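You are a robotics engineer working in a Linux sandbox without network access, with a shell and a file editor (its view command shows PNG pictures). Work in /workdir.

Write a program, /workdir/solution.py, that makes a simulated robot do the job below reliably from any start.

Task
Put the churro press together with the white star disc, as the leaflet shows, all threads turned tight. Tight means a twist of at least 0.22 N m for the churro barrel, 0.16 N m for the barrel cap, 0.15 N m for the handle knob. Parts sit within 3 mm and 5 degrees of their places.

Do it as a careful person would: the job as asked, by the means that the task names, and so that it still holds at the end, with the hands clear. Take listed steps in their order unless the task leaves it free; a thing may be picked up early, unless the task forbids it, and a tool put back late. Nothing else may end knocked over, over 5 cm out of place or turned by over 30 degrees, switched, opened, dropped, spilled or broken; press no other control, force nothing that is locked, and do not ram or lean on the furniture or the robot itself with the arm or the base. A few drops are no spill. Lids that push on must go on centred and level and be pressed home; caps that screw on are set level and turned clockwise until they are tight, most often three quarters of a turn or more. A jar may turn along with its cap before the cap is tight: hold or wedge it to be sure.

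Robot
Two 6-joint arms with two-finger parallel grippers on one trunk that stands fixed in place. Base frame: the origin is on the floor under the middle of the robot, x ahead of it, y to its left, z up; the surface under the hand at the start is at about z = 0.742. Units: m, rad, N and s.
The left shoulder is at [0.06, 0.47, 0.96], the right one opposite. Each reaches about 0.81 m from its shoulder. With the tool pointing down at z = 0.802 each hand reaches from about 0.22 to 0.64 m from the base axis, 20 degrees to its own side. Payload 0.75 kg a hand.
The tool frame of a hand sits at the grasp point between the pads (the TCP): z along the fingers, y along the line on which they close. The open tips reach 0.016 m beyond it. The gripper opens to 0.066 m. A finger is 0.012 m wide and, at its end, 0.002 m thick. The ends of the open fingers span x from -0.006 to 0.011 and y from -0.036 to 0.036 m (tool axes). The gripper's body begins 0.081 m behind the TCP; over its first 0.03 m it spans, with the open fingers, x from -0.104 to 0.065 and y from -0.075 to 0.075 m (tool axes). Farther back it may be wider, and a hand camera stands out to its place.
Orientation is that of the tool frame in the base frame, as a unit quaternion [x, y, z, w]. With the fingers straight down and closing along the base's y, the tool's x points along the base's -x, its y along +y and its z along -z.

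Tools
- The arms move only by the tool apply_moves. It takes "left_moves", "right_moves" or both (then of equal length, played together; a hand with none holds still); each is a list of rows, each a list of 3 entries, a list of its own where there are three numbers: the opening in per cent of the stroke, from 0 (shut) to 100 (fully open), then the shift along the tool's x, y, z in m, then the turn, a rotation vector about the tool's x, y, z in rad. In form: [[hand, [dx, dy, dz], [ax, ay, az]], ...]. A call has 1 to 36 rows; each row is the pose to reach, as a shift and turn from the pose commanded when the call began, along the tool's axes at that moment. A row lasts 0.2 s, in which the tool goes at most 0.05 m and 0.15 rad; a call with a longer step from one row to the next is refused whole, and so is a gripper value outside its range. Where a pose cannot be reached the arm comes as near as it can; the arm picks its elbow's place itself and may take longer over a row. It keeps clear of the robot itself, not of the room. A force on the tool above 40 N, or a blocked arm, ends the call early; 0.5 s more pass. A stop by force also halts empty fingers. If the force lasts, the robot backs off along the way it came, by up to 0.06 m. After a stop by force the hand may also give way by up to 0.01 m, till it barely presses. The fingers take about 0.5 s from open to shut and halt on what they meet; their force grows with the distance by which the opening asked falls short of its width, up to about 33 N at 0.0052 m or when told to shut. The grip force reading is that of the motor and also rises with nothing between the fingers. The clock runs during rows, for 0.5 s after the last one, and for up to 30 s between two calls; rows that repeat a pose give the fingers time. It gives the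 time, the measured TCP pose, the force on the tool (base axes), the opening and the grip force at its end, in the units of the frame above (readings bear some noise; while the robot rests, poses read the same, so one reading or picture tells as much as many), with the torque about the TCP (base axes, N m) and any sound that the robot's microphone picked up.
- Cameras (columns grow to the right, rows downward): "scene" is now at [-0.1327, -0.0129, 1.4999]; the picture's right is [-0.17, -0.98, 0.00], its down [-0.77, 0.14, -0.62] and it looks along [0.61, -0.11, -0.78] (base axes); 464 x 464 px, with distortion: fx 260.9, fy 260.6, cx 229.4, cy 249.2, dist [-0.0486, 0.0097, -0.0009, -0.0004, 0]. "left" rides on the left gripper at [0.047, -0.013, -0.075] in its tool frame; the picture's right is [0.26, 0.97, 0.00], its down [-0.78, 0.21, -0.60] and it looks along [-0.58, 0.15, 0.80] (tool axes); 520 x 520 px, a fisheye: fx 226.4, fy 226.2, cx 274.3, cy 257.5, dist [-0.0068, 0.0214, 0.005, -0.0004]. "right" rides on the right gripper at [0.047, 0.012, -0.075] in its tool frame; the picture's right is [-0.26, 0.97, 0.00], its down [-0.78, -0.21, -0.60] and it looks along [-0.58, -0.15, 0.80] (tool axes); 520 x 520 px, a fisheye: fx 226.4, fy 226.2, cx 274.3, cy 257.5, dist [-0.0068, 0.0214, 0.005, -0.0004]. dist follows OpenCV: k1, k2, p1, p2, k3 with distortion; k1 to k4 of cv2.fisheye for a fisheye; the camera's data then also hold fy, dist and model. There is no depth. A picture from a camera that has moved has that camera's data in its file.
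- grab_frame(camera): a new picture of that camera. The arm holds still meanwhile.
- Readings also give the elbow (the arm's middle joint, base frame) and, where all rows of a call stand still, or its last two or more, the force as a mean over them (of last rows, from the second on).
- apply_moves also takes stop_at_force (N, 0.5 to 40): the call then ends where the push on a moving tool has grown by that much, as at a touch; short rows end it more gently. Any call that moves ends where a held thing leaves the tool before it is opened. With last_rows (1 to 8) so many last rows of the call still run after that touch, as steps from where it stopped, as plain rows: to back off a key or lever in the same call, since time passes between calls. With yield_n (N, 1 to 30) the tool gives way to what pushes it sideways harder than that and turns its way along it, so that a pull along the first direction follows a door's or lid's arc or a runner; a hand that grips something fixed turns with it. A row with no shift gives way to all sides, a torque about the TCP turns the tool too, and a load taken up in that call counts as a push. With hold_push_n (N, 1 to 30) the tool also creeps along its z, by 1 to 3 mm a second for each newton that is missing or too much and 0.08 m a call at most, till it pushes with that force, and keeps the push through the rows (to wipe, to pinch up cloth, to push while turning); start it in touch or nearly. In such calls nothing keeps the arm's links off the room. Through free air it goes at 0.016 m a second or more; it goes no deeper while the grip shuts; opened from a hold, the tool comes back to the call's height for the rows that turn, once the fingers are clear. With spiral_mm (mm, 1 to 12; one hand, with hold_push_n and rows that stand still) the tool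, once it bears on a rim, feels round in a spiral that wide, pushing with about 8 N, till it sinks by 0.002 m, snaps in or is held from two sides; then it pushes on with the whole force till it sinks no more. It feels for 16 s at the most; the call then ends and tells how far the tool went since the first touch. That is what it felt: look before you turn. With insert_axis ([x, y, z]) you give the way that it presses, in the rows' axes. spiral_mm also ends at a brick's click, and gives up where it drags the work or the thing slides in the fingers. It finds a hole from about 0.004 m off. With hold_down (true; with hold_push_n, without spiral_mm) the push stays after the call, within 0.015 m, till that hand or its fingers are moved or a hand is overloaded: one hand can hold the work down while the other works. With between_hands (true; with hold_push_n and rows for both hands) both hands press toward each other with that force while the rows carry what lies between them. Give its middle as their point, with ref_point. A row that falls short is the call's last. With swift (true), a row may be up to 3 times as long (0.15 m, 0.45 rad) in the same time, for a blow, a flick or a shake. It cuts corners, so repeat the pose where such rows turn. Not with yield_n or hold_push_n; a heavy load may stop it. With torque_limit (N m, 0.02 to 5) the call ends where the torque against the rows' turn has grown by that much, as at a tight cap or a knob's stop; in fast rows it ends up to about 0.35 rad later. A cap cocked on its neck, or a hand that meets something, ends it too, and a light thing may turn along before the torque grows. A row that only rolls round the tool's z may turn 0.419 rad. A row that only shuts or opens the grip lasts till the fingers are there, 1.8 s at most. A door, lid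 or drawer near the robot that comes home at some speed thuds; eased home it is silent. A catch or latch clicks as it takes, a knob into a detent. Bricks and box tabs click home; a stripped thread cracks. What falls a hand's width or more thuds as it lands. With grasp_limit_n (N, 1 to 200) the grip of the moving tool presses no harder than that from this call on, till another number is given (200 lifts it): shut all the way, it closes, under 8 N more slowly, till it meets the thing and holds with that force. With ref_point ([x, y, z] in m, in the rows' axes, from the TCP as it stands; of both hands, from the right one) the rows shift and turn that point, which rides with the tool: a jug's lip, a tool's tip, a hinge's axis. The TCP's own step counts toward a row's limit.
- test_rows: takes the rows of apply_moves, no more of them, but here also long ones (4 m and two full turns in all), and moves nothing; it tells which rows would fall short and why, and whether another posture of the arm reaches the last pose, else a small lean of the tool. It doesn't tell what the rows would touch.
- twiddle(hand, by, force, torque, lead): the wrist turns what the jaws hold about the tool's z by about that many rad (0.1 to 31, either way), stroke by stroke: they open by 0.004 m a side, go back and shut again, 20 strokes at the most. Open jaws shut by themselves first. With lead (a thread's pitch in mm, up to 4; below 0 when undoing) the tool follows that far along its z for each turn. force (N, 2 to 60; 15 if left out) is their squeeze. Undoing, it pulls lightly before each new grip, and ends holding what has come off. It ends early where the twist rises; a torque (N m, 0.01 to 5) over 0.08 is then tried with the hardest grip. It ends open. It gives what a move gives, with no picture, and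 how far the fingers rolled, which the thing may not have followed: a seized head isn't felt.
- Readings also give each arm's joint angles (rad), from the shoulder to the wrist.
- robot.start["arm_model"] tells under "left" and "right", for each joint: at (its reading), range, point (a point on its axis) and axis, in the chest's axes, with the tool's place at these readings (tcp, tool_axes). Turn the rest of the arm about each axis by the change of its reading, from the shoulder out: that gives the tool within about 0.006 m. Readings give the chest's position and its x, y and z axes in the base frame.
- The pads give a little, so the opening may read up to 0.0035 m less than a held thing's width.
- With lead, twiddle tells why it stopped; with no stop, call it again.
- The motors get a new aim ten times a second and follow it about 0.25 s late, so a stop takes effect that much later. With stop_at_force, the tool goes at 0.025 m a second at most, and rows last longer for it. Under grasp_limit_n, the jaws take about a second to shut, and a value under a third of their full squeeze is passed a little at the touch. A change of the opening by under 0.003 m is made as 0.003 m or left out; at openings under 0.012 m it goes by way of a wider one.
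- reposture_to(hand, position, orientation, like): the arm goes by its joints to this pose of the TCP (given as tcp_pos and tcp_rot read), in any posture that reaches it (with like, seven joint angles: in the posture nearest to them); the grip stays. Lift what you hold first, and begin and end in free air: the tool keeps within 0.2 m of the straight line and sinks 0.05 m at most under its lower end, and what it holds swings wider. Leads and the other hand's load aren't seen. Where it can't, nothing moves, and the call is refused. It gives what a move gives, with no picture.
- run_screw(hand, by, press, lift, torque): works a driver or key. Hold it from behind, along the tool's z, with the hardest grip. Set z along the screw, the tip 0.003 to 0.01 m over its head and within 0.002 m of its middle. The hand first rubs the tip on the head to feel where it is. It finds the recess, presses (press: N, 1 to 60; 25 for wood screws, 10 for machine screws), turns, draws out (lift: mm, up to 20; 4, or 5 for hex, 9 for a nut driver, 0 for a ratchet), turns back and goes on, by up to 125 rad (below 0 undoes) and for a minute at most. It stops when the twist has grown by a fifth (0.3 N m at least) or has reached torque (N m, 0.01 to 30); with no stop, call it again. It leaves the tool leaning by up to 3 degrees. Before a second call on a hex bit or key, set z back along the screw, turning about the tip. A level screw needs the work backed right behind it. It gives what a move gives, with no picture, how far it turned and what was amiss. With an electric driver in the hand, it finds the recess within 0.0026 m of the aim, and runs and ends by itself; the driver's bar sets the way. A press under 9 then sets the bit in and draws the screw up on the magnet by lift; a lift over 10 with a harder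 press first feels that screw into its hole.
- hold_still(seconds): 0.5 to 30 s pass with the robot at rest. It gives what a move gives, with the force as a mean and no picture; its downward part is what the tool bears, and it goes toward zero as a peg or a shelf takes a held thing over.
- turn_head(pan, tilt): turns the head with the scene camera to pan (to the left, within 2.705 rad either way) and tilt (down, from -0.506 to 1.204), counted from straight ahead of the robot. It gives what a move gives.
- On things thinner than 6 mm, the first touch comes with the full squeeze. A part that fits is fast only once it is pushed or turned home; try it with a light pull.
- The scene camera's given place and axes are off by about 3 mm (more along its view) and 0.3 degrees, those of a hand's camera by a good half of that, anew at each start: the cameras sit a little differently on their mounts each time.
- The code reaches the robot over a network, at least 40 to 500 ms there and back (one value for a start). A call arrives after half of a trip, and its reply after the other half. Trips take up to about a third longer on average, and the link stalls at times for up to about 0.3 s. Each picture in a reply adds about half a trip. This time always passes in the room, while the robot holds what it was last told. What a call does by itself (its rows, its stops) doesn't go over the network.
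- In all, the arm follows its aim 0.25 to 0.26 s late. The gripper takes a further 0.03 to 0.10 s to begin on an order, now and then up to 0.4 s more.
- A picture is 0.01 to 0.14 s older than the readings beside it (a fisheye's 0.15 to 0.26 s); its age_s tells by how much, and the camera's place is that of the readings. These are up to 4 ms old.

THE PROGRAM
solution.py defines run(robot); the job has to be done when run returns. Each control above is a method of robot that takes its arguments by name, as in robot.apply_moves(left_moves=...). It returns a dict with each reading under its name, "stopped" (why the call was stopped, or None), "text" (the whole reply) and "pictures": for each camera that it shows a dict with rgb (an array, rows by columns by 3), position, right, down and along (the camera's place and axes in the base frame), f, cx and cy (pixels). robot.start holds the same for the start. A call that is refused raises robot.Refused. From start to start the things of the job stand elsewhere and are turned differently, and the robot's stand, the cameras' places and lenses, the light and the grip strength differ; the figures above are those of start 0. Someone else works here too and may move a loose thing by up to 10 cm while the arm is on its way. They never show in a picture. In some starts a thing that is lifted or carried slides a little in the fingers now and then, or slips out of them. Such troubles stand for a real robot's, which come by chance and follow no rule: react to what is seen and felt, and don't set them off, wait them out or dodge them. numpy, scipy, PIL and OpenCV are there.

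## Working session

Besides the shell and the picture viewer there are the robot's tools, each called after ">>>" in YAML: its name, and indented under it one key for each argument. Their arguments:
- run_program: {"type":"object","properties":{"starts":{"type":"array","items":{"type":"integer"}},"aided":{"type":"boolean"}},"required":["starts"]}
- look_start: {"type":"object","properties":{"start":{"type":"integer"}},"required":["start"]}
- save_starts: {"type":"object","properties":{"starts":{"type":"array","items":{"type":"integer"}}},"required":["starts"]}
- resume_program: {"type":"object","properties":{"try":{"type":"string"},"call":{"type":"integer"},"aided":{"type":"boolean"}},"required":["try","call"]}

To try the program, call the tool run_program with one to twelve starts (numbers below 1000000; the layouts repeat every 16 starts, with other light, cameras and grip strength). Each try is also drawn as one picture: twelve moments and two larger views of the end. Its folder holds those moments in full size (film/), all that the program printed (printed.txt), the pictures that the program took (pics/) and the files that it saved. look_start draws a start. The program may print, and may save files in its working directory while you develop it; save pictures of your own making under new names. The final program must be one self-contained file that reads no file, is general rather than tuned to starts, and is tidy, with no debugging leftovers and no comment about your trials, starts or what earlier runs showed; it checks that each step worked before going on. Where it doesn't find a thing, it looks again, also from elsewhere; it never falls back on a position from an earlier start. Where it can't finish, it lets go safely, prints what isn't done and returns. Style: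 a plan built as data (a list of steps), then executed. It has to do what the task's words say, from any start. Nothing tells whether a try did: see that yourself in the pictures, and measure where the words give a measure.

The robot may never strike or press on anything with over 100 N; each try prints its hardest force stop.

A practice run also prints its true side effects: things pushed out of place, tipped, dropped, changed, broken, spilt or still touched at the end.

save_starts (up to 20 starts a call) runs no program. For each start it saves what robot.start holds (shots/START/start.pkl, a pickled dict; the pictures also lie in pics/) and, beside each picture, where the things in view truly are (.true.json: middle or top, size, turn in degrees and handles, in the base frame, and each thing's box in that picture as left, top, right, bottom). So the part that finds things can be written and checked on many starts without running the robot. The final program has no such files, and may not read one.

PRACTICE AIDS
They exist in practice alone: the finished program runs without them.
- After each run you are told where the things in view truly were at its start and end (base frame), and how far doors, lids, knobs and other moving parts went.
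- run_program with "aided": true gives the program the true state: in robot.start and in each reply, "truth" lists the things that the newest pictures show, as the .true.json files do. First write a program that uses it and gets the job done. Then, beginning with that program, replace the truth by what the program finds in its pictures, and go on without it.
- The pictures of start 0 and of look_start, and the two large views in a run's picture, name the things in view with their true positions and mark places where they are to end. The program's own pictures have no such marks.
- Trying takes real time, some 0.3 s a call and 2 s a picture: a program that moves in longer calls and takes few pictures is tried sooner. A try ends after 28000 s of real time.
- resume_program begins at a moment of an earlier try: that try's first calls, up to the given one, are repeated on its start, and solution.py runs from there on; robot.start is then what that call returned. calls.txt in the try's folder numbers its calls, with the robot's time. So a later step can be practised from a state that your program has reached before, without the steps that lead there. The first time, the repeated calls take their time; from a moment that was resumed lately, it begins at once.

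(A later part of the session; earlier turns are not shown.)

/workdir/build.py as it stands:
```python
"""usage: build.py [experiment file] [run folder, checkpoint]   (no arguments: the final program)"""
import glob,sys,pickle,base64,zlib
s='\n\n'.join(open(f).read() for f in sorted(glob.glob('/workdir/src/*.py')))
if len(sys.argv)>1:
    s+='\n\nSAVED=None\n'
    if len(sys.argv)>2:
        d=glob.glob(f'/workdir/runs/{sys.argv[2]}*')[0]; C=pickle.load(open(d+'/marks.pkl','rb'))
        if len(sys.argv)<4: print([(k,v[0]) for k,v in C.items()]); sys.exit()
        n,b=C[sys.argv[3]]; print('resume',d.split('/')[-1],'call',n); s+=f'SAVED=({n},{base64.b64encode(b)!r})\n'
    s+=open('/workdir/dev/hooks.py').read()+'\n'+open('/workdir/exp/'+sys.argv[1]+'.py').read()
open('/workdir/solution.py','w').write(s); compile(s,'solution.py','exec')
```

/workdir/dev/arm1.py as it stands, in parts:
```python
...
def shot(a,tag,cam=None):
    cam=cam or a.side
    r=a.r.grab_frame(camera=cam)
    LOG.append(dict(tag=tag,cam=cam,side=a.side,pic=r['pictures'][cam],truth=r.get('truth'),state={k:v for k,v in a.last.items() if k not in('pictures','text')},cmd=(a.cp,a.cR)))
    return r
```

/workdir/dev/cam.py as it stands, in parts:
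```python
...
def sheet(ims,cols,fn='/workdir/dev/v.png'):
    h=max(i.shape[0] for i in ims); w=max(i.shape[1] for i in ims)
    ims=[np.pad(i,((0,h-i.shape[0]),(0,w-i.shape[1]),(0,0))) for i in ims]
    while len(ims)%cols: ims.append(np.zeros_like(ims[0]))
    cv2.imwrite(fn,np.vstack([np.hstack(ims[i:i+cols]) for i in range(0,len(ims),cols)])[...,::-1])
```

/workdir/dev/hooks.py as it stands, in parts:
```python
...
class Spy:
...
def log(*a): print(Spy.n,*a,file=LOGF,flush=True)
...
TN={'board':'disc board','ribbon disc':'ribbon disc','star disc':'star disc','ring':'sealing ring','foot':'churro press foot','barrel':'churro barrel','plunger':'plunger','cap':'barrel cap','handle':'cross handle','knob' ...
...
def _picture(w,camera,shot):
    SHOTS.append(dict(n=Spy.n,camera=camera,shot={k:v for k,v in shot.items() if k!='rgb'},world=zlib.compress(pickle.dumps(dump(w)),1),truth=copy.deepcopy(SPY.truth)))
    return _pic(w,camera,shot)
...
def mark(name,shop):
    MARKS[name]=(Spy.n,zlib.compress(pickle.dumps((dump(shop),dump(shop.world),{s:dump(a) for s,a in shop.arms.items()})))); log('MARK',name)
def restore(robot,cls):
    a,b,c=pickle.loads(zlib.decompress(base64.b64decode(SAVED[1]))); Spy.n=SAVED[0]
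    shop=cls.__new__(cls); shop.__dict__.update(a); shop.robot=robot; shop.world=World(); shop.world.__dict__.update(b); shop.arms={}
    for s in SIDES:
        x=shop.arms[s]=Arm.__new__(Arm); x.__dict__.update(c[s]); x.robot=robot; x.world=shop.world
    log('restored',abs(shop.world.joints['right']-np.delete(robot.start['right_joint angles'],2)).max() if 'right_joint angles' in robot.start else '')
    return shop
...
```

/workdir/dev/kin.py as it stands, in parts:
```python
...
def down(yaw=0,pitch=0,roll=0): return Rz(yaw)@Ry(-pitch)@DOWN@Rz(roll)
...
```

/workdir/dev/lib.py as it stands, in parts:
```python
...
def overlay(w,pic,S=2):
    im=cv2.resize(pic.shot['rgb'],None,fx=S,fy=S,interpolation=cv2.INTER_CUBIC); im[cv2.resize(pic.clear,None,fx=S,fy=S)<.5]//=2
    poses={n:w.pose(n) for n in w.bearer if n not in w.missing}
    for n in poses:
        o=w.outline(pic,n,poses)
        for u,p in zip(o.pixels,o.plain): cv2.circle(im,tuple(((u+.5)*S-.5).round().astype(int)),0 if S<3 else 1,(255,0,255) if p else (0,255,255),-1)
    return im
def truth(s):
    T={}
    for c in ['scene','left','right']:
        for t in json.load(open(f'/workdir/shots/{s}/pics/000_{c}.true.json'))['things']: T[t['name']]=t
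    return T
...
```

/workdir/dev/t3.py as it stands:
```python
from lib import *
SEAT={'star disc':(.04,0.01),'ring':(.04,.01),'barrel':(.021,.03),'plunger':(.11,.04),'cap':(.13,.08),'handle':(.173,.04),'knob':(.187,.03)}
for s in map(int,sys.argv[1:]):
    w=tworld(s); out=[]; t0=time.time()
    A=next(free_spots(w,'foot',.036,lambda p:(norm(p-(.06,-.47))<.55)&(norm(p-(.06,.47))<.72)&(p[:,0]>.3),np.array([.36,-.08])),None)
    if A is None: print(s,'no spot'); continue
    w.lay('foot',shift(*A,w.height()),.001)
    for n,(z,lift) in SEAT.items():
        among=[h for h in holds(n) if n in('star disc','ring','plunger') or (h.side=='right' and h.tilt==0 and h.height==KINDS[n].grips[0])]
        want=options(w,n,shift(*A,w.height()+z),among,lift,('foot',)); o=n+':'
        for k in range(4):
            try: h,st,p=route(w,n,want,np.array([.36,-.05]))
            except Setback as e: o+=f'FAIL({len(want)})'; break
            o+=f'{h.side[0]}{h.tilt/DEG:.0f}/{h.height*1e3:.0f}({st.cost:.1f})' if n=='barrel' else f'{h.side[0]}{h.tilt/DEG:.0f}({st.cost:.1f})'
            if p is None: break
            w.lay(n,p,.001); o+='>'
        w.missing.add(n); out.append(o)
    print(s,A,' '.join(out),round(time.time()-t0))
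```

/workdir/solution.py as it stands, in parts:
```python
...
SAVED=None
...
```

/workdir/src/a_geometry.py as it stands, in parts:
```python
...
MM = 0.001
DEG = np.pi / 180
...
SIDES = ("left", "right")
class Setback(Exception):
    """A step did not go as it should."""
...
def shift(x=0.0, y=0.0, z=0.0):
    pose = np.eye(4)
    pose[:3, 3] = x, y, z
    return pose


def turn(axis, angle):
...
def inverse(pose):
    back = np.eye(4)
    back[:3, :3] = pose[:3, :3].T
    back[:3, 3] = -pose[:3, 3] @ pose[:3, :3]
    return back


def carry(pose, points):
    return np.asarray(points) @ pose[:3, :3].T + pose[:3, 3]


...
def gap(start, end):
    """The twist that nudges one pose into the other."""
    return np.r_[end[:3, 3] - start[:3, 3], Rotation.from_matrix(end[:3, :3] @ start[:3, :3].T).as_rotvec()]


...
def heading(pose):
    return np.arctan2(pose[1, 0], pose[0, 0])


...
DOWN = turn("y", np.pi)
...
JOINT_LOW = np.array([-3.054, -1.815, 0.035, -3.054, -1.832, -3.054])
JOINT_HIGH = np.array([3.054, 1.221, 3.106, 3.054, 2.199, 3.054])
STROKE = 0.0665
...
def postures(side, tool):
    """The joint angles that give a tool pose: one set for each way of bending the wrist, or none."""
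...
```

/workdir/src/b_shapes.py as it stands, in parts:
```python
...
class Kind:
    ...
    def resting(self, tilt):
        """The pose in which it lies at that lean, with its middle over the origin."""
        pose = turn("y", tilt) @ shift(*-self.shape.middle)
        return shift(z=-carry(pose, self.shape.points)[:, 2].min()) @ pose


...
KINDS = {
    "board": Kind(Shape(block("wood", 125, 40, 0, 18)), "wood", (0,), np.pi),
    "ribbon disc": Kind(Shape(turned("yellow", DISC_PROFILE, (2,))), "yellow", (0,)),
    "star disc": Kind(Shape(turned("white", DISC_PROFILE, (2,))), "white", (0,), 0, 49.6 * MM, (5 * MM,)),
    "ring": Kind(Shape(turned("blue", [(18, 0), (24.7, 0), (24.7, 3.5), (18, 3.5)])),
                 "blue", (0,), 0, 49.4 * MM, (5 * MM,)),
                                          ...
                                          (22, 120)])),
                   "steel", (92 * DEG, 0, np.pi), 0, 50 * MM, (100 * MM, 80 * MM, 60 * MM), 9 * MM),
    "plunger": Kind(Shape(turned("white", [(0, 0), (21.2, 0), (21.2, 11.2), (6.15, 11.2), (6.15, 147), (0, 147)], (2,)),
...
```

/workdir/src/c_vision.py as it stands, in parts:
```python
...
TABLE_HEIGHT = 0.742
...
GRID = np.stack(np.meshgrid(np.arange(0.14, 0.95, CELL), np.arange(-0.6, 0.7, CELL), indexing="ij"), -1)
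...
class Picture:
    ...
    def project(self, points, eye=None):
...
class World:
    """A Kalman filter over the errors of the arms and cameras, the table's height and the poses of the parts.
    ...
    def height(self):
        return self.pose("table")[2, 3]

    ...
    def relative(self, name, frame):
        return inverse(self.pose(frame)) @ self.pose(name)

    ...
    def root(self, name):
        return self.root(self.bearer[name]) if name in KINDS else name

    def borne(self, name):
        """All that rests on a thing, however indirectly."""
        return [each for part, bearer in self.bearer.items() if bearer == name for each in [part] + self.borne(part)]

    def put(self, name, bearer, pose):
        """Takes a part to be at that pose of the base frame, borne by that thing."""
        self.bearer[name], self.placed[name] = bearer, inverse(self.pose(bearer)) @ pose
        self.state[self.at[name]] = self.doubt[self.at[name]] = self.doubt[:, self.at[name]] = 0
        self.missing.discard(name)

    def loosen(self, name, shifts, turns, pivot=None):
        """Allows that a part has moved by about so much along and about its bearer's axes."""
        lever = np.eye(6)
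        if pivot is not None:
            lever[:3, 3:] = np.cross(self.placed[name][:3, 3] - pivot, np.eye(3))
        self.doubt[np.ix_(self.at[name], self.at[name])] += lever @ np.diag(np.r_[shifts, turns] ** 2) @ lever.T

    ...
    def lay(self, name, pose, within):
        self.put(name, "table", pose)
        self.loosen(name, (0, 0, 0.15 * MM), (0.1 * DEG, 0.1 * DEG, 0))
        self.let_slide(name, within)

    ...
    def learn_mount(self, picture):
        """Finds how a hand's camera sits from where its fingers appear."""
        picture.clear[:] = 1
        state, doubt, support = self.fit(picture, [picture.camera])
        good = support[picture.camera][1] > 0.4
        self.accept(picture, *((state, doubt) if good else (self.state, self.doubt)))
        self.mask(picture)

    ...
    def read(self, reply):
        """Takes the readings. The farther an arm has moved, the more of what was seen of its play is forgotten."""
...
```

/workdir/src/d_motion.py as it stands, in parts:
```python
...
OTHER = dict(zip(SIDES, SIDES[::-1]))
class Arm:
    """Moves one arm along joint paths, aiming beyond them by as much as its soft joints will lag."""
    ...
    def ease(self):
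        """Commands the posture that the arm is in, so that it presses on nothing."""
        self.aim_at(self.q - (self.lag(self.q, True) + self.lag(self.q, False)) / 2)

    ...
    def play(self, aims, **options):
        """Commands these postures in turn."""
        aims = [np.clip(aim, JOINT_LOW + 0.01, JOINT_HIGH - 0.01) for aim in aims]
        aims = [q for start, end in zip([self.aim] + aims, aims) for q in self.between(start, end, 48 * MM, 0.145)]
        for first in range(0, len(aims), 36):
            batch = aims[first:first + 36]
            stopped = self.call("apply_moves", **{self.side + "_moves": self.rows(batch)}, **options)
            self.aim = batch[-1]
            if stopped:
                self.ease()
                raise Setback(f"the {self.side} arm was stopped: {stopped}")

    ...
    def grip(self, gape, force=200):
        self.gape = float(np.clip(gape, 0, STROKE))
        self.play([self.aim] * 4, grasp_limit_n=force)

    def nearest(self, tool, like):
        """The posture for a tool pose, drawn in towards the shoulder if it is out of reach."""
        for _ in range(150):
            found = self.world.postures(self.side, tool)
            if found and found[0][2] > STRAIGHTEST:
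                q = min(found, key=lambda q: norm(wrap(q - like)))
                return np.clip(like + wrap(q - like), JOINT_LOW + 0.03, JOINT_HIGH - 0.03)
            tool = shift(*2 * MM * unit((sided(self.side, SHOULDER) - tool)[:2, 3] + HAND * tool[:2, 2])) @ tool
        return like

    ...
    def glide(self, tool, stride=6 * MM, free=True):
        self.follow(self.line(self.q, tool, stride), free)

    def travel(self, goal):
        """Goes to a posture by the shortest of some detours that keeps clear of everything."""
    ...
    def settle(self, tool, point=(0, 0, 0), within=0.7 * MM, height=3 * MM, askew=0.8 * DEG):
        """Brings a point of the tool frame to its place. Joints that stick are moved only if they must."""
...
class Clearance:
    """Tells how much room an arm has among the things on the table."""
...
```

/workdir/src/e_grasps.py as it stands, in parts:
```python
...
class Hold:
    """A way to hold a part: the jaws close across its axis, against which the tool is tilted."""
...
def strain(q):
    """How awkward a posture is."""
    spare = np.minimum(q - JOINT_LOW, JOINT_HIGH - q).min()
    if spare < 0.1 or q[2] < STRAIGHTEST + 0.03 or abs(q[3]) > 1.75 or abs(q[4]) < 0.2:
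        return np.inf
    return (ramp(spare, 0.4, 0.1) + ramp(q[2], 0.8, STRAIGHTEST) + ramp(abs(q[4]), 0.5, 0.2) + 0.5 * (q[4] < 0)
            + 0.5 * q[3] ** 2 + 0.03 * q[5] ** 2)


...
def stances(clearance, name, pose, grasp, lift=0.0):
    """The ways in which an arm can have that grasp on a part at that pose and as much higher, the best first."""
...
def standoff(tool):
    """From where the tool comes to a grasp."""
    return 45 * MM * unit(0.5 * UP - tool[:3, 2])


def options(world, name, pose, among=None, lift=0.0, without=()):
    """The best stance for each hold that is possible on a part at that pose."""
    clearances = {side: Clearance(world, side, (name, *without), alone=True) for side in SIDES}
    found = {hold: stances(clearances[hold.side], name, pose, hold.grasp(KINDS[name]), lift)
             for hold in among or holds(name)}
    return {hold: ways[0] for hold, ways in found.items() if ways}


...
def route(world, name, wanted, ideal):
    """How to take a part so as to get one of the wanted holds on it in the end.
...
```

```bash
cd /workdir; python - <<'E'
p='/workdir/src/e_grasps.py'; s=open(p).read()
s=s.replace("""    spare = np.minimum(q - JOINT_LOW, JOINT_HIGH - q).min()
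""","""    spare = np.minimum(q - JOINT_LOW, (JOINT_HIGH - q) * (1, 4, 1, 1, 1, 1)).min()
""")
open(p,'w').write(s)
p='/workdir/src/d_motion.py'; s=open(p).read()
s=s.replace("JOINT_LOW + 0.01, JOINT_HIGH - 0.01","JOINT_LOW + 0.005, JOINT_HIGH - 0.005").replace("JOINT_LOW + 0.03, JOINT_HIGH - 0.03","JOINT_LOW, JOINT_HIGH")
open(p,'w').write(s)
p='/workdir/src/b_shapes.py'; s=open(p).read()
s=s.replace("(100 * MM, 80 * MM, 60 * MM)","(100 * MM, 75 * MM, 45 * MM)")
open(p,'w').write(s)
E
cat > src/f_handling.py <<'E'
# ---------------------------------------------------------------- handling

PARKED = shift(0.25, -0.52, 1.08) @ DOWN


class Workshop:
    """The robot at its table: looks, takes parts and sets them down."""

    def __init__(self, robot):
        self.robot, self.world = robot, World()
        self.world.read(robot.start)
        self.arms = {side: Arm(robot, self.world, side) for side in SIDES}

    def snap(self, camera):
        picture = self.world.picture(camera, self.robot.grab_frame(camera=camera)["pictures"][camera])
        if camera in SIDES and not self.world.borne(camera):
            self.world.learn_mount(picture)
        return picture

    def look(self, camera, names=None):
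        return self.world.learn(self.snap(camera), names)

    def park(self, side):
        q = postures("right", PARKED)[0]
        if abs(self.arms[side].q - q)[:3].max() > 0.1:
            self.arms[side].travel(q)

    def pick(self, name, hold):
        world, arm, kind = self.world, self.arms[hold.side], KINDS[name]
        self.park(OTHER[hold.side])
        ways = stances(Clearance(world, hold.side, (name,)), name, world.pose(name), hold.grasp(kind))
        if not ways:
            raise Setback(f"there is no room to take the {name}")
        arm.gape = min(kind.width + 22 * MM, STROKE)
        middle = (0, 0, hold.height)
        aim = shift(*-carry(world.pose(name), middle)) @ ways[0].tool
        arm.travel(arm.nearest(shift(*standoff(aim)) @ ways[0].tool, ways[0].q))
        grasp = inverse(world.pose(name)) @ ways[0].tool
        for share in (0.45, 0):
            if self.look(hold.side).get(name, 0) < 0.45:
                raise Setback(f"the {name} is not where it was")
            tool = shift(*share * standoff(aim)) @ world.pose(name) @ grasp
            arm.glide(tool)
        if name in ("star disc", "ring"):
            arm.glide(shift(z=-3 * MM) @ tool, free=False)
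        else:
            arm.settle(tool, within=MM, height=1.5 * MM)
        arm.grip(0, 5 if name == "ring" else 200)
        log(name, "opening", arm.opening, arm.reply[arm.side + "_grip_force"])
        pose = world.relative(name, hold.side)
        pad = carry(pose, middle)
        world.put(name, hold.side, arm.tool @ shift(y=-pad[1]) @ pose)
        world.loosen(name, (MM, 0.4 * MM, MM), (1.5 * DEG, 3 * DEG, 1.5 * DEG), pad)
        arm.glide(shift(z=35 * MM) @ arm.tool)
        self.look(hold.side)

    def let_go(self, name, by=8 * MM):
        arm = self.arms[self.world.root(name)]
        arm.grip(KINDS[name].width + 2 * by)

    def hover(self, name, pose, lift, without=()):
        """Brings a held part to that height above a pose. Gives the pose, turned about its axis as suits the arm."""
        world = self.world
        arm = self.arms[world.root(name)]
        grasp = inverse(world.relative(name, arm.side))
        ways = stances(Clearance(world, arm.side, without), name, pose, grasp, lift)
        if not ways:
            raise Setback(f"the {name} cannot be brought to its place as it is held")
        arm.travel(arm.nearest(shift(z=lift) @ ways[0].tool, ways[0].q))
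        return ways[0].tool @ inverse(grasp)

    def tool_for(self, name, pose):
        return pose @ inverse(self.world.relative(name, self.world.root(name)))

    def set_down(self, name, pose):
        world = self.world
        arm = self.arms[world.root(name)]
        pose = inverse(world.pose("table")) @ self.hover(name, pose, 25 * MM)
        world.loosen(name, (0.5 * MM, 0.1 * MM, 0.5 * MM), (0.3 * DEG, 2 * DEG, 0.3 * DEG), (0, 0, 10 * MM))
        self.look(arm.side)
        pose = world.pose("table") @ pose
        arm.glide(shift(z=-2.5 * MM) @ self.tool_for(name, pose), 3 * MM, free=False)
        pose[:2, 3] = world.pose(name)[:2, 3]
        arm.ease()
        self.let_go(name)
        world.lay(name, pose, 2 * MM)
        arm.glide(shift(*standoff(arm.tool)) @ arm.tool)
        self.look(arm.side)

    def fetch(self, name, wanted):
        for _ in range(5):
            hold, _, station = route(self.world, name, wanted, np.array([0.36, -0.05]))
            log("fetch", name, hold, None if station is None else station[:3, 3])
            self.pick(name, hold)
            if station is None:
                return self.arms[hold.side]
            self.set_down(name, station)
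E
cat >> dev/hooks.py <<'E'
U=np.array([1e3]*3+[1/DEG]*3)
def tpose(n,t):
    return shift(*t['centre'])@turn('z',t['yaw']*DEG+(n=='board')*np.pi/2)@turn('y',t['tilt']*DEG)@shift(*-KINDS[n].shape.middle)
def terr(w,n):
    t=SPY.truth.get(TN[n])
    return '' if t is None else '[%.0f %.0f %.0f]'%tuple((carry(w.pose(n),KINDS[n].shape.middle)-t['centre'])*1e3)
def tr(n):
    t=SPY.truth[TN[n]]; return f"{n} {t['centre']} yaw {t['yaw']} tilt {t['tilt']}"
_learn=World.learn
def learn(w,p,names=None):
    r=_learn(w,p,names); log('  see',p.camera[0],'h%.1f'%(w.height()*1e3),' '.join(f'{n[:4]}:{v:.2f}{terr(w,n)}' for n,v in r.items())); return r
World.learn=learn
def seeded(robot,cls):
    if SAVED: return restore(robot,cls)
    s=cls(robot); w=s.world
    for side in SIDES: s.park(side)
    robot.turn_head(pan=0,tilt=.9); robot.grab_frame(camera='scene')
    h=robot.truth['disc board']['foot_top_z'][0]; w.state[0]=h-TABLE_HEIGHT; w.doubt[0,0]=.002**2
    for n in KINDS: w.lay(n,tpose(n,robot.truth[TN[n]]),.002); w.placed[n][2,3]=KINDS[n].resting(KINDS[n].rests[0])[2,3]
    w.bare=GRID[(GRID[...,0]>.24)&(GRID[...,0]<.6)&(GRID[...,1]>-.25)&(GRID[...,1]<.3)]
    s.look('scene')
    for side in SIDES:
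        for x,y,z,roll,pitch in ((.33,-.16,1.02,0,.2),(.42,-.12,1.0,1.5,0),(.46,-.16,1.0,-1.5,.1),(.38,-.05,1.0,2.9,.3)):
            s.arms[side].travel(postures('right',shift(x,y,z)@turn('z',.9)@turn('y',-pitch)@DOWN@turn('z',roll))[0]); s.look(side)
        s.park(side)
        log(side,w.state[w.at[side,'offset']]/DEG,w.state[w.at[side,'mount']]*U)
    mark('seen',s); return s
E
cat > exp/a.py <<'E'
def main(robot):
    s=seeded(robot,Workshop); w=s.world
    for n in ('star disc','ring'):
        top=lambda: shift(*w.pose('foot')[:2,3],w.height()+.0357)
        a=s.fetch(n,options(w,n,top(),lift=.02,without=('foot',)))
        p=s.hover(n,top(),.02,('foot',)); R=turn('z',heading(p)); s.look(a.side)
        for z in(.005,.004):
            t=s.tool_for(n,shift(z=z)@top()@R); a.glide(t); log('settle',a.settle(t,height=.002)); s.look(a.side); log('off',gap(top()@R,w.pose(n))*U)
        mark('over '+n,s)
        a.glide(s.tool_for(n,shift(z=-.002)@top()@R),2*MM,free=False); s.look(a.side); log('off',gap(top()@R,w.pose(n))*U,tr(n),tr('foot'))
        s.let_go(n,.002); w.put(n,'foot',shift(z=-.018 if n!='ring' else -.0125)@top()); w.loosen(n,[.001]*3,[.02]*3)
        a.glide(shift(z=.03)@a.tool); s.look(a.side); log(tr(n),tr('foot')); mark('done '+n,s)
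    n='barrel'
    a=s.fetch(n,options(w,n,shift(z=-.015)@top(),[Hold('right',0,.1)],.03,('foot',)))
    p=s.hover(n,top(),.02,('foot',)); s.look(a.side); mark('over barrel',s)
E
python build.py a; cd dev; python t3.py 9 13 8
```

```text
9 [ 0.34 -0.14] star disc:l-30(0.5) ring:l-30(0.4) barrel:l-135/45(2.2)>r60/75(0.5)>r0/100(0.0) plunger:r-45(0.5) cap:r-30(0.2)>r0(0.0) handle:r0(0.0) knob:l-15(0.1)>r0(0.0) 10
13 [ 0.32  -0.116] star disc:l-15(0.1) ring:l-15(0.1) barrel:l-135/45(1.4)>r60/100(0.5)>r0/100(0.0) plunger:r-15(0.1) cap:r0(0.0) handle:r0(0.0) knob:l15(0.1)>r0(0.0) 10
8 [ 0.36 -0.08] star disc:l-15(0.1) ring:l-15(0.2) barrel:l-90/75(2.9)>r0/100(0.0) plunger:r-30(0.2) cap:l0(0.0)>r0(0.0) handle:r-15(0.1)>r0(0.0) knob:r0(0.0) 9
```

>>> run_program:
  starts: [8]
  aided: true

```text
start 8: the program ran to its end; ended at 79 s after 27 calls; force stops 0; side effects: none; picture: runs/009_start8/film.png
truly, at the start (base frame, m): churro press foot middle [0.35, -0.151, 0.751], turned 35.0 degrees; star disc middle [0.409, 0.214, 0.754], turned 100.0 degrees; sealing ring middle [0.325, 0.199, 0.753], turned 100.0 degrees; plunger middle [0.412, 0.092, 0.82], turned 81.0 degrees; cross handle middle [0.517, -0.086, 0.741], turned 161.0 degrees; churro barrel middle [0.504, 0.07, 0.76], turned -19.0 degrees; barrel cap middle [0.299, 0.08, 0.743], turned 175.0 degrees; handle knob middle [0.245, -0.155, 0.743], turned 70.0 degrees; disc board middle [0.409, 0.214, 0.742], turned -80.0 degrees; ribbon disc middle [0.492, 0.23, 0.754], turned 100.0 degrees; clamp bar middle [0.483, 0.329, 0.74], turned -90.0 degrees; leaflet middle [0.731, 0.068, 0.866], turned -75.0 degrees; hoof yoke middle [0.493, 0.404, 0.769], turned -90.0 degrees
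truly, at the end (base frame, m): churro press foot middle [0.35, -0.151, 0.751], turned 35.0 degrees; star disc middle [0.409, 0.214, 0.754], turned 100.0 degrees; sealing ring middle [0.325, 0.199, 0.753], turned 100.0 degrees; plunger middle [0.412, 0.092, 0.82], turned 81.0 degrees; cross handle middle [0.517, -0.086, 0.741], turned 161.0 degrees; churro barrel middle [0.504, 0.07, 0.76], turned -19.0 degrees; barrel cap middle [0.299, 0.08, 0.743], turned 175.0 degrees; handle knob middle [0.245, -0.155, 0.743], turned 70.0 degrees; wooden post middle [0.328, 0.511, 0.747], turned -90.0 degrees; wooden brace middle [0.323, 0.711, 0.742], turned -90.0 degrees; brown pizza box right front ear middle [0.433, -0.667, 0.735], turned to -0.0 degrees (shut 90.0, open 0.0); hoof yoke middle [0.493, 0.404, 0.769], turned -90.0 degrees; ham stand board middle [0.493, 0.654, 0.758], turned -90.0 degrees
truly, parts that move: brown pizza box right front ear turns from 90 (shut) to 0 (open) degrees: -0 at the start, -0 to -0 on the way, -0 at the end
Traceback (most recent call last):
  File "solution.py", line 1228, in run
    try: main(SPY)
         ~~~~^^^^^
  File "solution.py", line 1265, in main
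    a=s.fetch(n,options(w,n,top(),lift=.02,without=('foot',)))
  File "solution.py", line 1176, in fetch
    hold, _, station = route(self.world, name, wanted, np.array([0.36, -0.05]))
                       ~~~~~^^^^^^^^^^^^^^^^^^^^^^^^^^^^^^^^^^^^^^^^^^^^^^^^^^^
  File "solution.py", line 1081, in route
    raise Setback(f"no hand can take the {name} as it lies")
<run_path>.Setback: no hand can take the star disc as it lies
```

```bash
cd /workdir; cat $(ls -d runs/* | tail -1)/log.txt | tr -s ' ' | cut -c1-260
```

```text
7 see s h732.4 boar:0.74[-0 -0 -1] foot:1.00[-0 -0 -1] barr:0.76[-1 -1 -1] plun:0.85[1 1 -1] cap:0.70[-0 0 -1] hand:0.96[1 -1 -1] knob:1.00[-1 -0 -1]
9 see l h732.4 boar:0.51[0 0 -1] barr:0.65[-0 0 -1] plun:0.77[1 1 -1] cap:0.91[0 1 -1] hand:1.00[1 -1 -1] knob:0.72[-1 -1 -1]
11 see l h732.3 boar:0.77[1 1 -1] barr:0.81[1 0 -1] plun:0.90[1 0 -1] cap:0.85[0 1 -1] hand:0.92[2 -2 -2]
13 see l h732.4 boar:0.77[1 1 -1] foot:0.77[-0 -1 -1] barr:0.72[1 0 -1] plun:0.72[1 0 -1] cap:0.84[0 1 -1] hand:1.00[2 -2 -1] knob:0.85[-1 -1 -1]
16 see l h731.9 boar:0.51[1 1 -1] foot:0.93[0 -1 -1] barr:0.90[1 0 -1] plun:0.98[1 0 -2] cap:0.86[0 1 -1] hand:0.83[2 -2 -2] knob:1.00[-1 -2 -2]
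17 left [ 0.78 -0.83 0.6 -0.17 -1.27 0.53] [-1.15 2.87 2.29 -0.12 -0.05 -0.18]
19 see r h731.8 boar:0.62[-6 1 -1] foot:0.88[-0 -2 -1] barr:0.84[1 -0 -1] plun:0.86[1 0 -2] cap:1.00[0 1 -1] hand:0.91[2 -2 -2] knob:1.00[-1 -1 -2]
21 see r h731.4 foot:0.94[-1 -2 -2] barr:0.49[1 -0 -1] plun:0.50[1 1 -2] hand:0.88[2 -3 -2] knob:1.00[-2 -1 -2]
23 see r h731.1 boar:0.51[3 5 -2] foot:0.79[-1 -2 -2] barr:0.84[1 -1 -2] plun:0.68[1 1 -2] cap:0.87[0 0 -2] hand:0.80[1 -3 -3]
26 see r h731.0 boar:0.62[2 6 -2] foot:0.78[-0 -2 -2] barr:0.58[1 -1 -2] plun:0.77[1 0 -2] cap:0.85[0 0 -2] hand:0.87[1 -3 -3] knob:1.00[-2 -1 -2]
27 right [-1.13 0.25 -0.34 0.01 2.62 -1.97] [ 0.21 0.95 -0.22 -0.02 -0.2 0.04]
27 MARK seen
27 Traceback (most recent call last):
 File "solution.py", line 1228, in run
 try: main(SPY)
 ~~~~^^^^^
 File "solution.py", line 1265, in main
 a=s.fetch(n,options(w,n,top(),lift=.02,without=('foot',)))
 File "solution.py", line 1176, in fetch
 hold, _, station = route(self.world, name, wanted, np.array([0.36, -0.05]))
 ~~~~~^^^^^^^^^^^^^^^^^^^^^^^^^^^^^^^^^^^^^^^^^^^^^^^^^^^
 File "solution.py", line 1081, in route
 raise Setback(f"no hand can take the {name} as it lies")
<run_path>.Setback: no hand can take the star disc as it lies

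27 cpu 6.2193005669999994
```

```bash
cd /workdir; sed -i "s/w.placed\[n\]\[2,3\]=KINDS\[n\].resting(KINDS\[n\].rests\[0\])\[2,3\]/w.placed[n][2,3]=KINDS[n].resting(KINDS[n].rests[0])[2,3]+.018*(n in('ring','star disc','ribbon disc'))/" dev/hooks.py
cat >> dev/lib.py <<'E'
import zlib
def rundir(r): return sorted(glob.glob(f'/workdir/runs/{r}*'))[0]
def shots(r): return {s['n']:s for s in pickle.load(open(rundir(r)+'/shots.pkl','rb'))}
def load(r,s):
    w=World(); w.__dict__.update(pickle.loads(zlib.decompress(s['world'])))
    fs=sorted(f for f in glob.glob(rundir(r)+'/pics/*.png') if int(os.path.basename(f).split('_')[0])==s['n'] and s['camera'] in os.path.basename(f))
    return w,w.picture(s['camera'],dict(s['shot'],rgb=np.ascontiguousarray(cv2.imread(fs[0])[...,::-1])))
def log(*a): print(*a)
U=np.array([1e3]*3+[1/DEG]*3)
E
cat > dev/see.py <<'E'
"""see.py run n[:part] ... : overlay after learning (part: zoom on it, raw beside it)"""
from lib import *
r=sys.argv[1]; S=shots(r); ims=[]
for a in sys.argv[2:]:
    n,_,part=a.partition(':'); w,p=load(r,S[int(n)]); res=w.learn(p); print(n,p.camera,{k:round(v,2) for k,v in res.items()})
    if part:
        part=[k for k in KINDS if k.startswith(part)][0]; u=p.project(carry(w.pose(part),KINDS[part].shape.hull)); c=(u.min(0)+u.max(0))/2; h=np.clip((u.max(0)-u.min(0)).max()*.7,35,250); Z=int(np.clip(round(260/h),1,7)); k=260
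        c=np.clip((c*Z).astype(int),k,p.clear.shape[0]*Z-k)
        for im in (cv2.resize(p.shot['rgb'],None,fx=Z,fy=Z,interpolation=cv2.INTER_CUBIC),overlay(w,p,Z)): ims.append(im[c[1]-k:c[1]+k,c[0]-k:c[0]+k])
    else: ims.append(overlay(w,p,2)[:800,60:1040])
sheet(ims,min(len(ims),4 if part else 2))
E
python build.py a; ls runs/009_start8/pics | head -12; cd dev; python see.py 009 11 23
```

```text
000_left.json
000_left.png
000_right.json
000_right.png
000_scene.json
000_scene.png
008_scene.json
008_scene.png
009_scene.json
009_scene.png
012_left.json
012_left.pngTraceback (most recent call last):
  File "/workdir/dev/see.py", line 5, in <module>
    n,_,part=a.partition(':'); w,p=load(r,S[int(n)]); res=w.learn(p); print(n,p.camera,{k:round(v,2) for k,v in res.items()})
                                   ~~~~^^^^^^^^^^^^^
  File "/workdir/dev/lib.py", line 38, in load
    return w,w.picture(s['camera'],dict(s['shot'],rgb=np.ascontiguousarray(cv2.imread(fs[0])[...,::-1])))
                                                                                      ~~^^^
IndexError: list index out of range
```

View /workdir/dev/v.png

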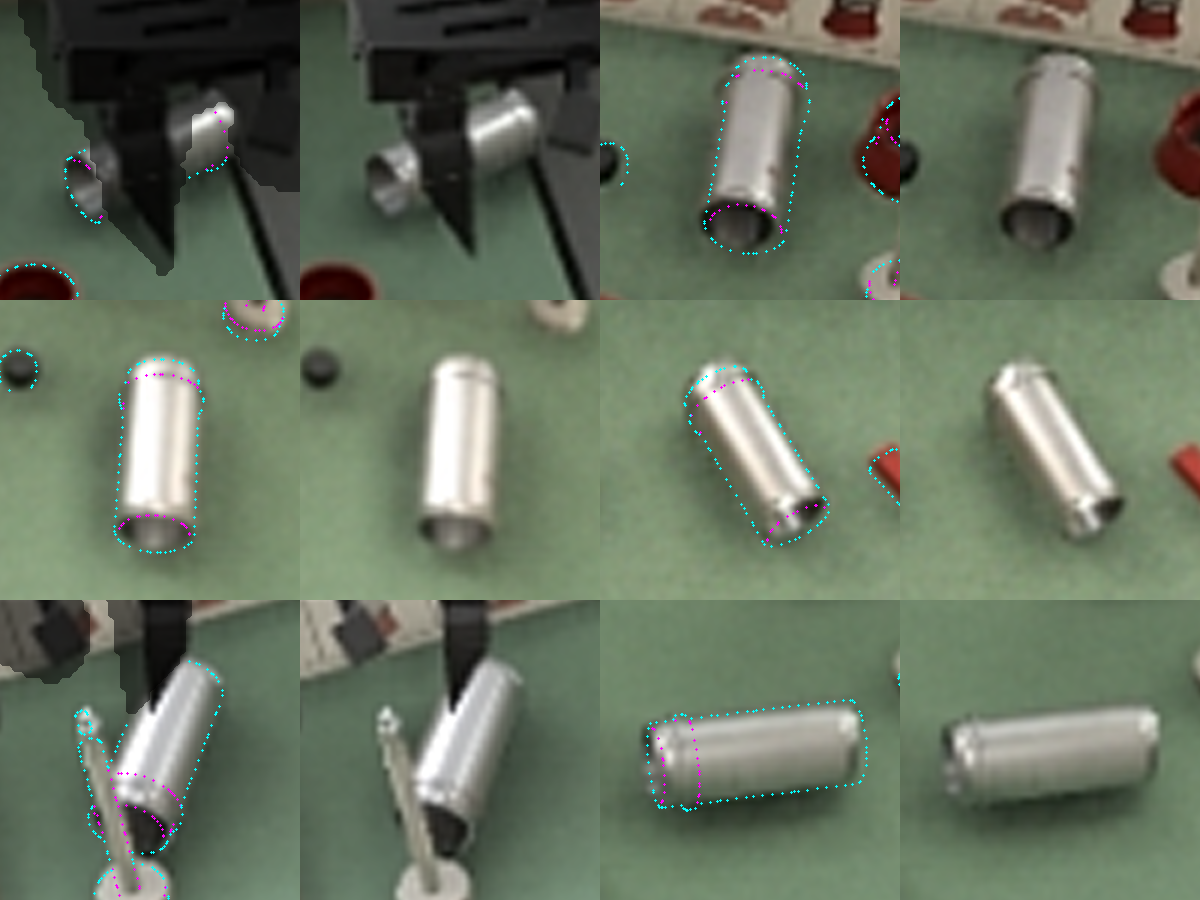

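```bash
cd /workdir; python - <<'E'
p='dev/hooks.py'; s=open(p).read()
s=s.replace("SHOTS.append(dict(n=Spy.n,","SHOTS.append(dict(n=Spy.n,png=cv2.imencode('.png',shot['rgb'])[1],")
open(p,'w').write(s)
p='dev/lib.py'; s=open(p).read()
a=s.index("    fs=sorted"); b=s.index("def log")
s=s[:a]+"    return w,w.picture(s['camera'],dict(s['shot'],rgb=cv2.imdecode(s['png'],1)))\n"+s[b:]
open(p,'w').write(s)
E
python build.py a; cat runs/009_start8/calls.txt | head -12; df -h /workdir | tail -1
```

```text
1 0.8 s reposture_to
2 1.6 s reposture_to
3 7.8 s apply_moves
4 12.3 s apply_moves
5 13.5 s turn_head
6 13.6 s grab_frame
7 13.8 s grab_frame
8 19.2 s apply_moves
9 19.3 s grab_frame
10 23.2 s apply_moves
11 23.3 s grab_frame
12 29.6 s apply_moves
/dev/vda        252G  1.8G   80G   3% /
```

>>> run_program:
  starts: [8]
  aided: true

```text
start 8: the program ran to its end; ended at 149 s after 67 calls; force stops 0; side effects: none; picture: runs/010_start8/film.png
truly, at the start (base frame, m): churro press foot middle [0.35, -0.151, 0.751], turned 35.0 degrees; star disc middle [0.409, 0.214, 0.754], turned 100.0 degrees; sealing ring middle [0.325, 0.199, 0.753], turned 100.0 degrees; plunger middle [0.412, 0.092, 0.82], turned 81.0 degrees; cross handle middle [0.517, -0.086, 0.741], turned 161.0 degrees; churro barrel middle [0.504, 0.07, 0.76], turned -19.0 degrees; barrel cap middle [0.299, 0.08, 0.743], turned 175.0 degrees; handle knob middle [0.245, -0.155, 0.743], turned 70.0 degrees; disc board middle [0.409, 0.214, 0.742], turned -80.0 degrees; ribbon disc middle [0.492, 0.23, 0.754], turned 100.0 degrees; clamp bar middle [0.483, 0.329, 0.74], turned -90.0 degrees; leaflet middle [0.731, 0.068, 0.866], turned -75.0 degrees; hoof yoke middle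 [0.493, 0.404, 0.769], turned -90.0 degrees
truly, at the end (base frame, m): churro press foot middle [0.354, -0.152, 0.751], turned 36.0 degrees; star disc middle [0.354, -0.152, 0.754], turned -150.0 degrees; sealing ring middle [0.3, 0.103, 0.749], turned -93.0 degrees; plunger middle [0.412, 0.092, 0.82], turned 81.0 degrees; cross handle middle [0.517, -0.086, 0.741], turned 161.0 degrees; churro barrel middle [0.504, 0.07, 0.76], turned -19.0 degrees; barrel cap middle [0.299, 0.08, 0.743], turned 175.0 degrees; handle knob middle [0.245, -0.155, 0.743], turned 70.0 degrees; disc board middle [0.357, 0.183, 0.742], turned -79.0 degrees; clamp bar middle [0.483, 0.329, 0.74], turned -90.0 degrees; ribbon disc middle [0.534, 0.218, 0.736], turned 101.0 degrees; hoof yoke middle [0.493, 0.404, 0.769], turned -90.0 degrees; wooden post middle [0.328, 0.511, 0.747], turned -90.0 degrees; brown pizza box right front ear middle [0.433, -0.667, 0.735], turned to -0.0 degrees (shut 90.0, open 0.0); leaflet middle [0.731, 0.068, 0.866], turned -75.0 degrees
truly, parts that move: brown pizza box right front ear turns from 90 (shut) to 0 (open) degrees: -0 at the start, -0 to -0 on the way, -0 at the end
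oot',)); R=turn('z',heading(p)); s.look(a.side)
  File "solution.py", line 1153, in hover
    arm.travel(arm.nearest(shift(z=lift) @ ways[0].tool, ways[0].q))
    ~~~~~~~~~~^^^^^^^^^^^^^^^^^^^^^^^^^^^^^^^^^^^^^^^^^^^^^^^^^^^^^^
  File "solution.py", line 896, in travel
    self.follow(best[1] or [goal])
    ~~~~~~~~~~~^^^^^^^^^^^^^^^^^^^
  File "solution.py", line 834, in follow
    self.play(aims + aims[-1:])
    ~~~~~~~~~^^^^^^^^^^^^^^^^^^
  File "solution.py", line 823, in play
    raise Setback(f"the {self.side} arm was stopped: {stopped}")
<run_path>.Setback: the left arm was stopped: stopped in row 9 (left hand): the held thing left the tool; the commanded pose is now the measured one
```

```bash
cd /workdir; cat > lg <<'E'
#!/bin/bash
d=$(ls -d /workdir/runs/${1}* | tail -1); tr -s ' ' < $d/log.txt | cut -c1-${W:-220}
E
chmod +x lg; ./lg
```

```text
7 see s h732.4 boar:0.72[-1 -0 -1] ribb:0.84[1 0 -1] star:1.00[0 1 -1] ring:0.24[0 0 -1] foot:0.99[-0 -0 -1] barr:0.75[-0 -1 -1] plun:0.85[0 1 -1] cap:0.73[-0 0 -1] hand:0.96[1 -1 -1] knob:1.00[-1 -1 -1]
9 see l h732.5 boar:0.52[0 0 -1] ribb:0.94[1 0 -1] star:1.00[0 1 -1] ring:1.00[-0 1 -1] barr:0.73[-0 -0 -0] plun:0.79[0 0 -1] cap:0.87[-0 0 -0] hand:0.99[1 -1 -1] knob:0.76[-1 -1 -1]
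11 see l h732.8 boar:0.52[2 1 -0] ribb:0.84[2 0 -0] star:1.00[1 1 -0] ring:1.00[-0 1 -0] barr:0.81[1 -0 -0] plun:0.94[1 0 -1] cap:0.85[-0 0 -0] hand:0.94[1 -2 -1]
13 see l h733.1 boar:0.65[1 0 0] ribb:1.00[2 -0 -0] star:1.00[1 1 -0] ring:1.00[0 1 -0] foot:0.86[-0 -1 -0] barr:0.76[1 -0 0] plun:0.76[1 -0 -1] cap:0.85[0 0 0] hand:1.00[1 -2 -1] knob:1.00[-1 -1 -0]
16 see l h733.0 boar:0.58[2 1 -0] star:1.00[1 1 -0] ring:1.00[0 1 -0] foot:0.90[0 -1 -0] barr:0.85[1 -1 -0] plun:0.91[1 0 -1] cap:0.87[0 0 -0] hand:0.79[2 -2 -1] knob:1.00[-1 -2 -1]
17 left [ 0.75 -0.83 0.64 -0.12 -1.32 0.49] [-1.29 2.8 2.73 -0.12 -0.02 -0.26]
19 see r h732.8 boar:0.62[-7 0 -0] ribb:0.61[2 -0 -0] foot:0.82[-0 -1 -0] barr:0.85[1 -1 -0] plun:0.84[1 0 -1] cap:1.00[0 -0 -0] hand:0.91[1 -2 -1] knob:1.00[-1 -1 -1]
21 see r h732.5 foot:0.94[-1 -2 -1] barr:0.56[1 -1 -1] plun:0.59[1 0 -1] hand:0.91[1 -3 -1] knob:1.00[-2 -1 -1]
23 see r h732.1 boar:0.53[3 4 -1] star:0.45[1 1 -1] ring:0.78[1 1 -1] foot:0.83[-1 -2 -1] barr:0.79[0 -1 -1] plun:0.74[1 0 -1] cap:0.86[0 -0 -1] hand:0.83[1 -3 -2]
26 see r h732.1 boar:0.56[2 5 -1] ribb:0.48[2 -1 -1] star:0.82[1 1 -1] ring:0.99[1 1 -1] foot:0.80[-1 -2 -1] barr:0.55[0 -1 -1] plun:0.76[1 0 -1] cap:0.86[0 -0 -1] hand:0.87[1 -3 -2] knob:1.00[-2 -1 -1]
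27 right [-1.01 0.18 -0.33 -0.09 2.66 -1.78] [ 0.2 0.95 -0.2 -0.02 -0.2 0.04]
27 MARK seen
27 fetch star disc Hold(side='left', tilt=-0.5235987755982988, height=0.005) None
29 see l h733.0 boar:0.44[3 4 -0] ribb:1.00[3 -2 -0] star:0.97[2 -1 -0] ring:1.00[1 -0 -0] barr:0.74[1 -2 -0] plun:0.49[1 -1 -0] cap:0.98[1 -1 -0]
31 see l h733.7 boar:0.46[3 5 1] ribb:1.00[3 -2 1] star:0.98[2 -1 1] ring:1.00[2 -0 1] barr:0.76[1 -1 0] plun:0.75[1 -2 1] cap:0.94[1 -1 1]
34 star disc opening 0.0485 33.3
36 see l h733.6 boar:0.35[3 5 0] ribb:1.00[3 -1 0] star:0.96[2 -2 -0] ring:0.72[2 -0 0] barr:0.78[2 -1 0] plun:0.90[1 -2 1]
38 see l h734.1 star:0.93[0 -3 1] foot:0.82[0 -3 1] hand:0.59[2 -4 0] knob:0.41[-0 -2 1]
47 settle False
48 see l h733.8 star:0.97[1 -3 1] foot:0.67[0 -3 1] hand:0.59[2 -4 -0] knob:0.52[-0 -3 0]
48 off [ 0.33 0.78 5.51 0.35 0.33 -0.3 ]
50 settle True
51 see l h733.9 star:0.98[0 -3 0] foot:0.68[0 -3 1] hand:0.60[2 -4 0] knob:0.42[-0 -3 0]
51 off [ 0.01 -0.36 5.96 -0.31 0.2 0.37]
51 MARK over star disc
53 see l h733.9 star:0.98[0 -3 1] foot:0.66[0 -3 1] hand:0.61[3 -4 0] knob:0.64[-1 -3 0]
53 off [ 0.13 -0.47 5.8 -0.73 0.02 0.29] star disc [0.351, -0.155, 0.777] yaw -149.0 tilt 1 foot [0.351, -0.154, 0.751] yaw 36.0 tilt 0
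56 see l h733.9 star:1.00[1 -4 0] foot:0.77[0 -3 1] hand:0.59[3 -4 0]
56 star disc [0.354, -0.152, 0.754] yaw -150.0 tilt 0 foot [0.354, -0.152, 0.751] yaw 36.0 tilt 0
56 MARK done star disc
56 fetch ring Hold(side='left', tilt=-0.5235987755982988, height=0.005) None
58 see l h734.7 boar:0.56[12 4 2] ring:0.99[1 -1 2] foot:0.96[0 -3 1] plun:0.91[1 -3 2] cap:0.98[2 -2 1]
60 see l h735.3 boar:0.48[12 4 2] ring:1.00[2 -2 2] plun:0.91[1 -4 2] cap:1.00[2 -2 2]
63 ring opening 0.0422 6.2
65 see l h735.4 boar:0.39[15 5 -19] ring:0.30[2 -2 2] foot:1.00[0 -3 2] plun:0.83[1 -4 2] cap:0.96[2 -2 2]
66 > apply_moves heard: thud | stopped in row 9 (left hand): the held thing left the tool; the commanded pose is now the measured one
67 Traceback (most recent call last):
 File "solution.py", line 1228, in run
 try: main(SPY)
 ~~~~^^^^^
 File "solution.py", line 1266, in main
 p=s.hover(n,top(),.02,('foot',)); R=turn('z',heading(p)); s.look(a.side)
 File "solution.py", line 1153, in hover
 arm.travel(arm.nearest(shift(z=lift) @ ways[0].tool, ways[0].q))
 ~~~~~~~~~~^^^^^^^^^^^^^^^^^^^^^^^^^^^^^^^^^^^^^^^^^^^^^^^^^^^^^^
 File "solution.py", line 896, in travel
 self.follow(best[1] or [goal])
 ~~~~~~~~~~~^^^^^^^^^^^^^^^^^^^
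 File "solution.py", line 834, in follow
 self.play(aims + aims[-1:])
 ~~~~~~~~~^^^^^^^^^^^^^^^^^^
 File "solution.py", line 823, in play
 raise Setback(f"the {self.side} arm was stopped: {stopped}")
<run_path>.Setback: the left arm was stopped: stopped in row 9 (left hand): the held thing left the tool; the commanded pose is now the measured one

67 cpu 12.099287868
```

```bash
cd /workdir/dev; python see.py 010 29 53 60 65; python - <<'E'
import pickle
for n,k,a,r in pickle.load(open('/workdir/runs/010_start8/calls.pkl','rb')):
    if n in(32,33,34,35,36,52,61,62,63,64,65): print(n,r.get('left_tcp_pos'),r.get('left_wrist_force'),r.get('left_opening'),[(t['name'][:6],t['centre'],t['tilt']) for t in r.get('truth',[]) if t['name'] in('disc board','sealing ring')])
E
```

```text
29 left {'board': 0.44, 'ribbon disc': 1.0, 'star disc': 0.97, 'ring': 1.0, 'barrel': 0.74, 'plunger': 0.49, 'cap': 0.98}
53 left {'star disc': 0.98, 'foot': 0.66, 'handle': 0.61, 'knob': 0.64}
60 left {'board': 0.48, 'ring': 1.0, 'plunger': 0.91, 'cap': 1.0}
65 left {'board': 0.39, 'ring': 0.3, 'foot': 1.0, 'plunger': 0.83, 'cap': 0.96}
32 [0.4157, 0.217, 0.7733] [0.9, -0.7, 2.1] 0.0659 [('sealin', [0.325, 0.199, 0.753], 0), ('disc b', [0.409, 0.214, 0.742], 0)]
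33 [0.4151, 0.2176, 0.7686] [1.5, -1.6, 2.3] 0.0659 [('sealin', [0.325, 0.199, 0.753], 0), ('disc b', [0.409, 0.214, 0.742], 0)]
34 [0.4149, 0.2179, 0.7681] [0.4, 0.4, 4.5] 0.0485 [('sealin', [0.325, 0.199, 0.753], 0), ('disc b', [0.409, 0.214, 0.742], 0)]
35 [0.4171, 0.2167, 0.802] [0.6, 0.1, -3.7] 0.0485 [('sealin', [0.325, 0.199, 0.753], 0), ('disc b', [0.409, 0.214, 0.742], 0)]
36 None None None [('sealin', [0.325, 0.199, 0.753], 0), ('disc b', [0.409, 0.214, 0.742], 0)]
52 [0.3572, -0.1462, 0.7851] [-2.2, 5.8, 7.1] 0.0485 [('sealin', [0.325, 0.199, 0.753], 0), ('disc b', [0.409, 0.214, 0.742], 0)]
61 [0.3332, 0.2012, 0.7717] [1.5, -0.9, 2.6] 0.0659 [('sealin', [0.325, 0.199, 0.753], 0), ('disc b', [0.409, 0.214, 0.742], 0)]
62 [0.3321, 0.2017, 0.7701] [4.6, -3.0, -1.9] 0.0659 [('sealin', [0.325, 0.199, 0.753], 0), ('disc b', [0.409, 0.214, 0.742], 0)]
63 [0.33, 0.202, 0.7682] [4.3, -3.2, -0.8] 0.0422 [('sealin', [0.325, 0.198, 0.753], 0), ('disc b', [0.409, 0.214, 0.742], 0)]
64 [0.3299, 0.2019, 0.8017] [-0.4, 0.0, -5.7] 0.0422 [('sealin', [0.325, 0.198, 0.787], 9), ('disc b', [0.406, 0.213, 0.763], 9)]
65 None None None [('sealin', [0.325, 0.198, 0.787], 9), ('disc b', [0.406, 0.213, 0.763], 9)]
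```

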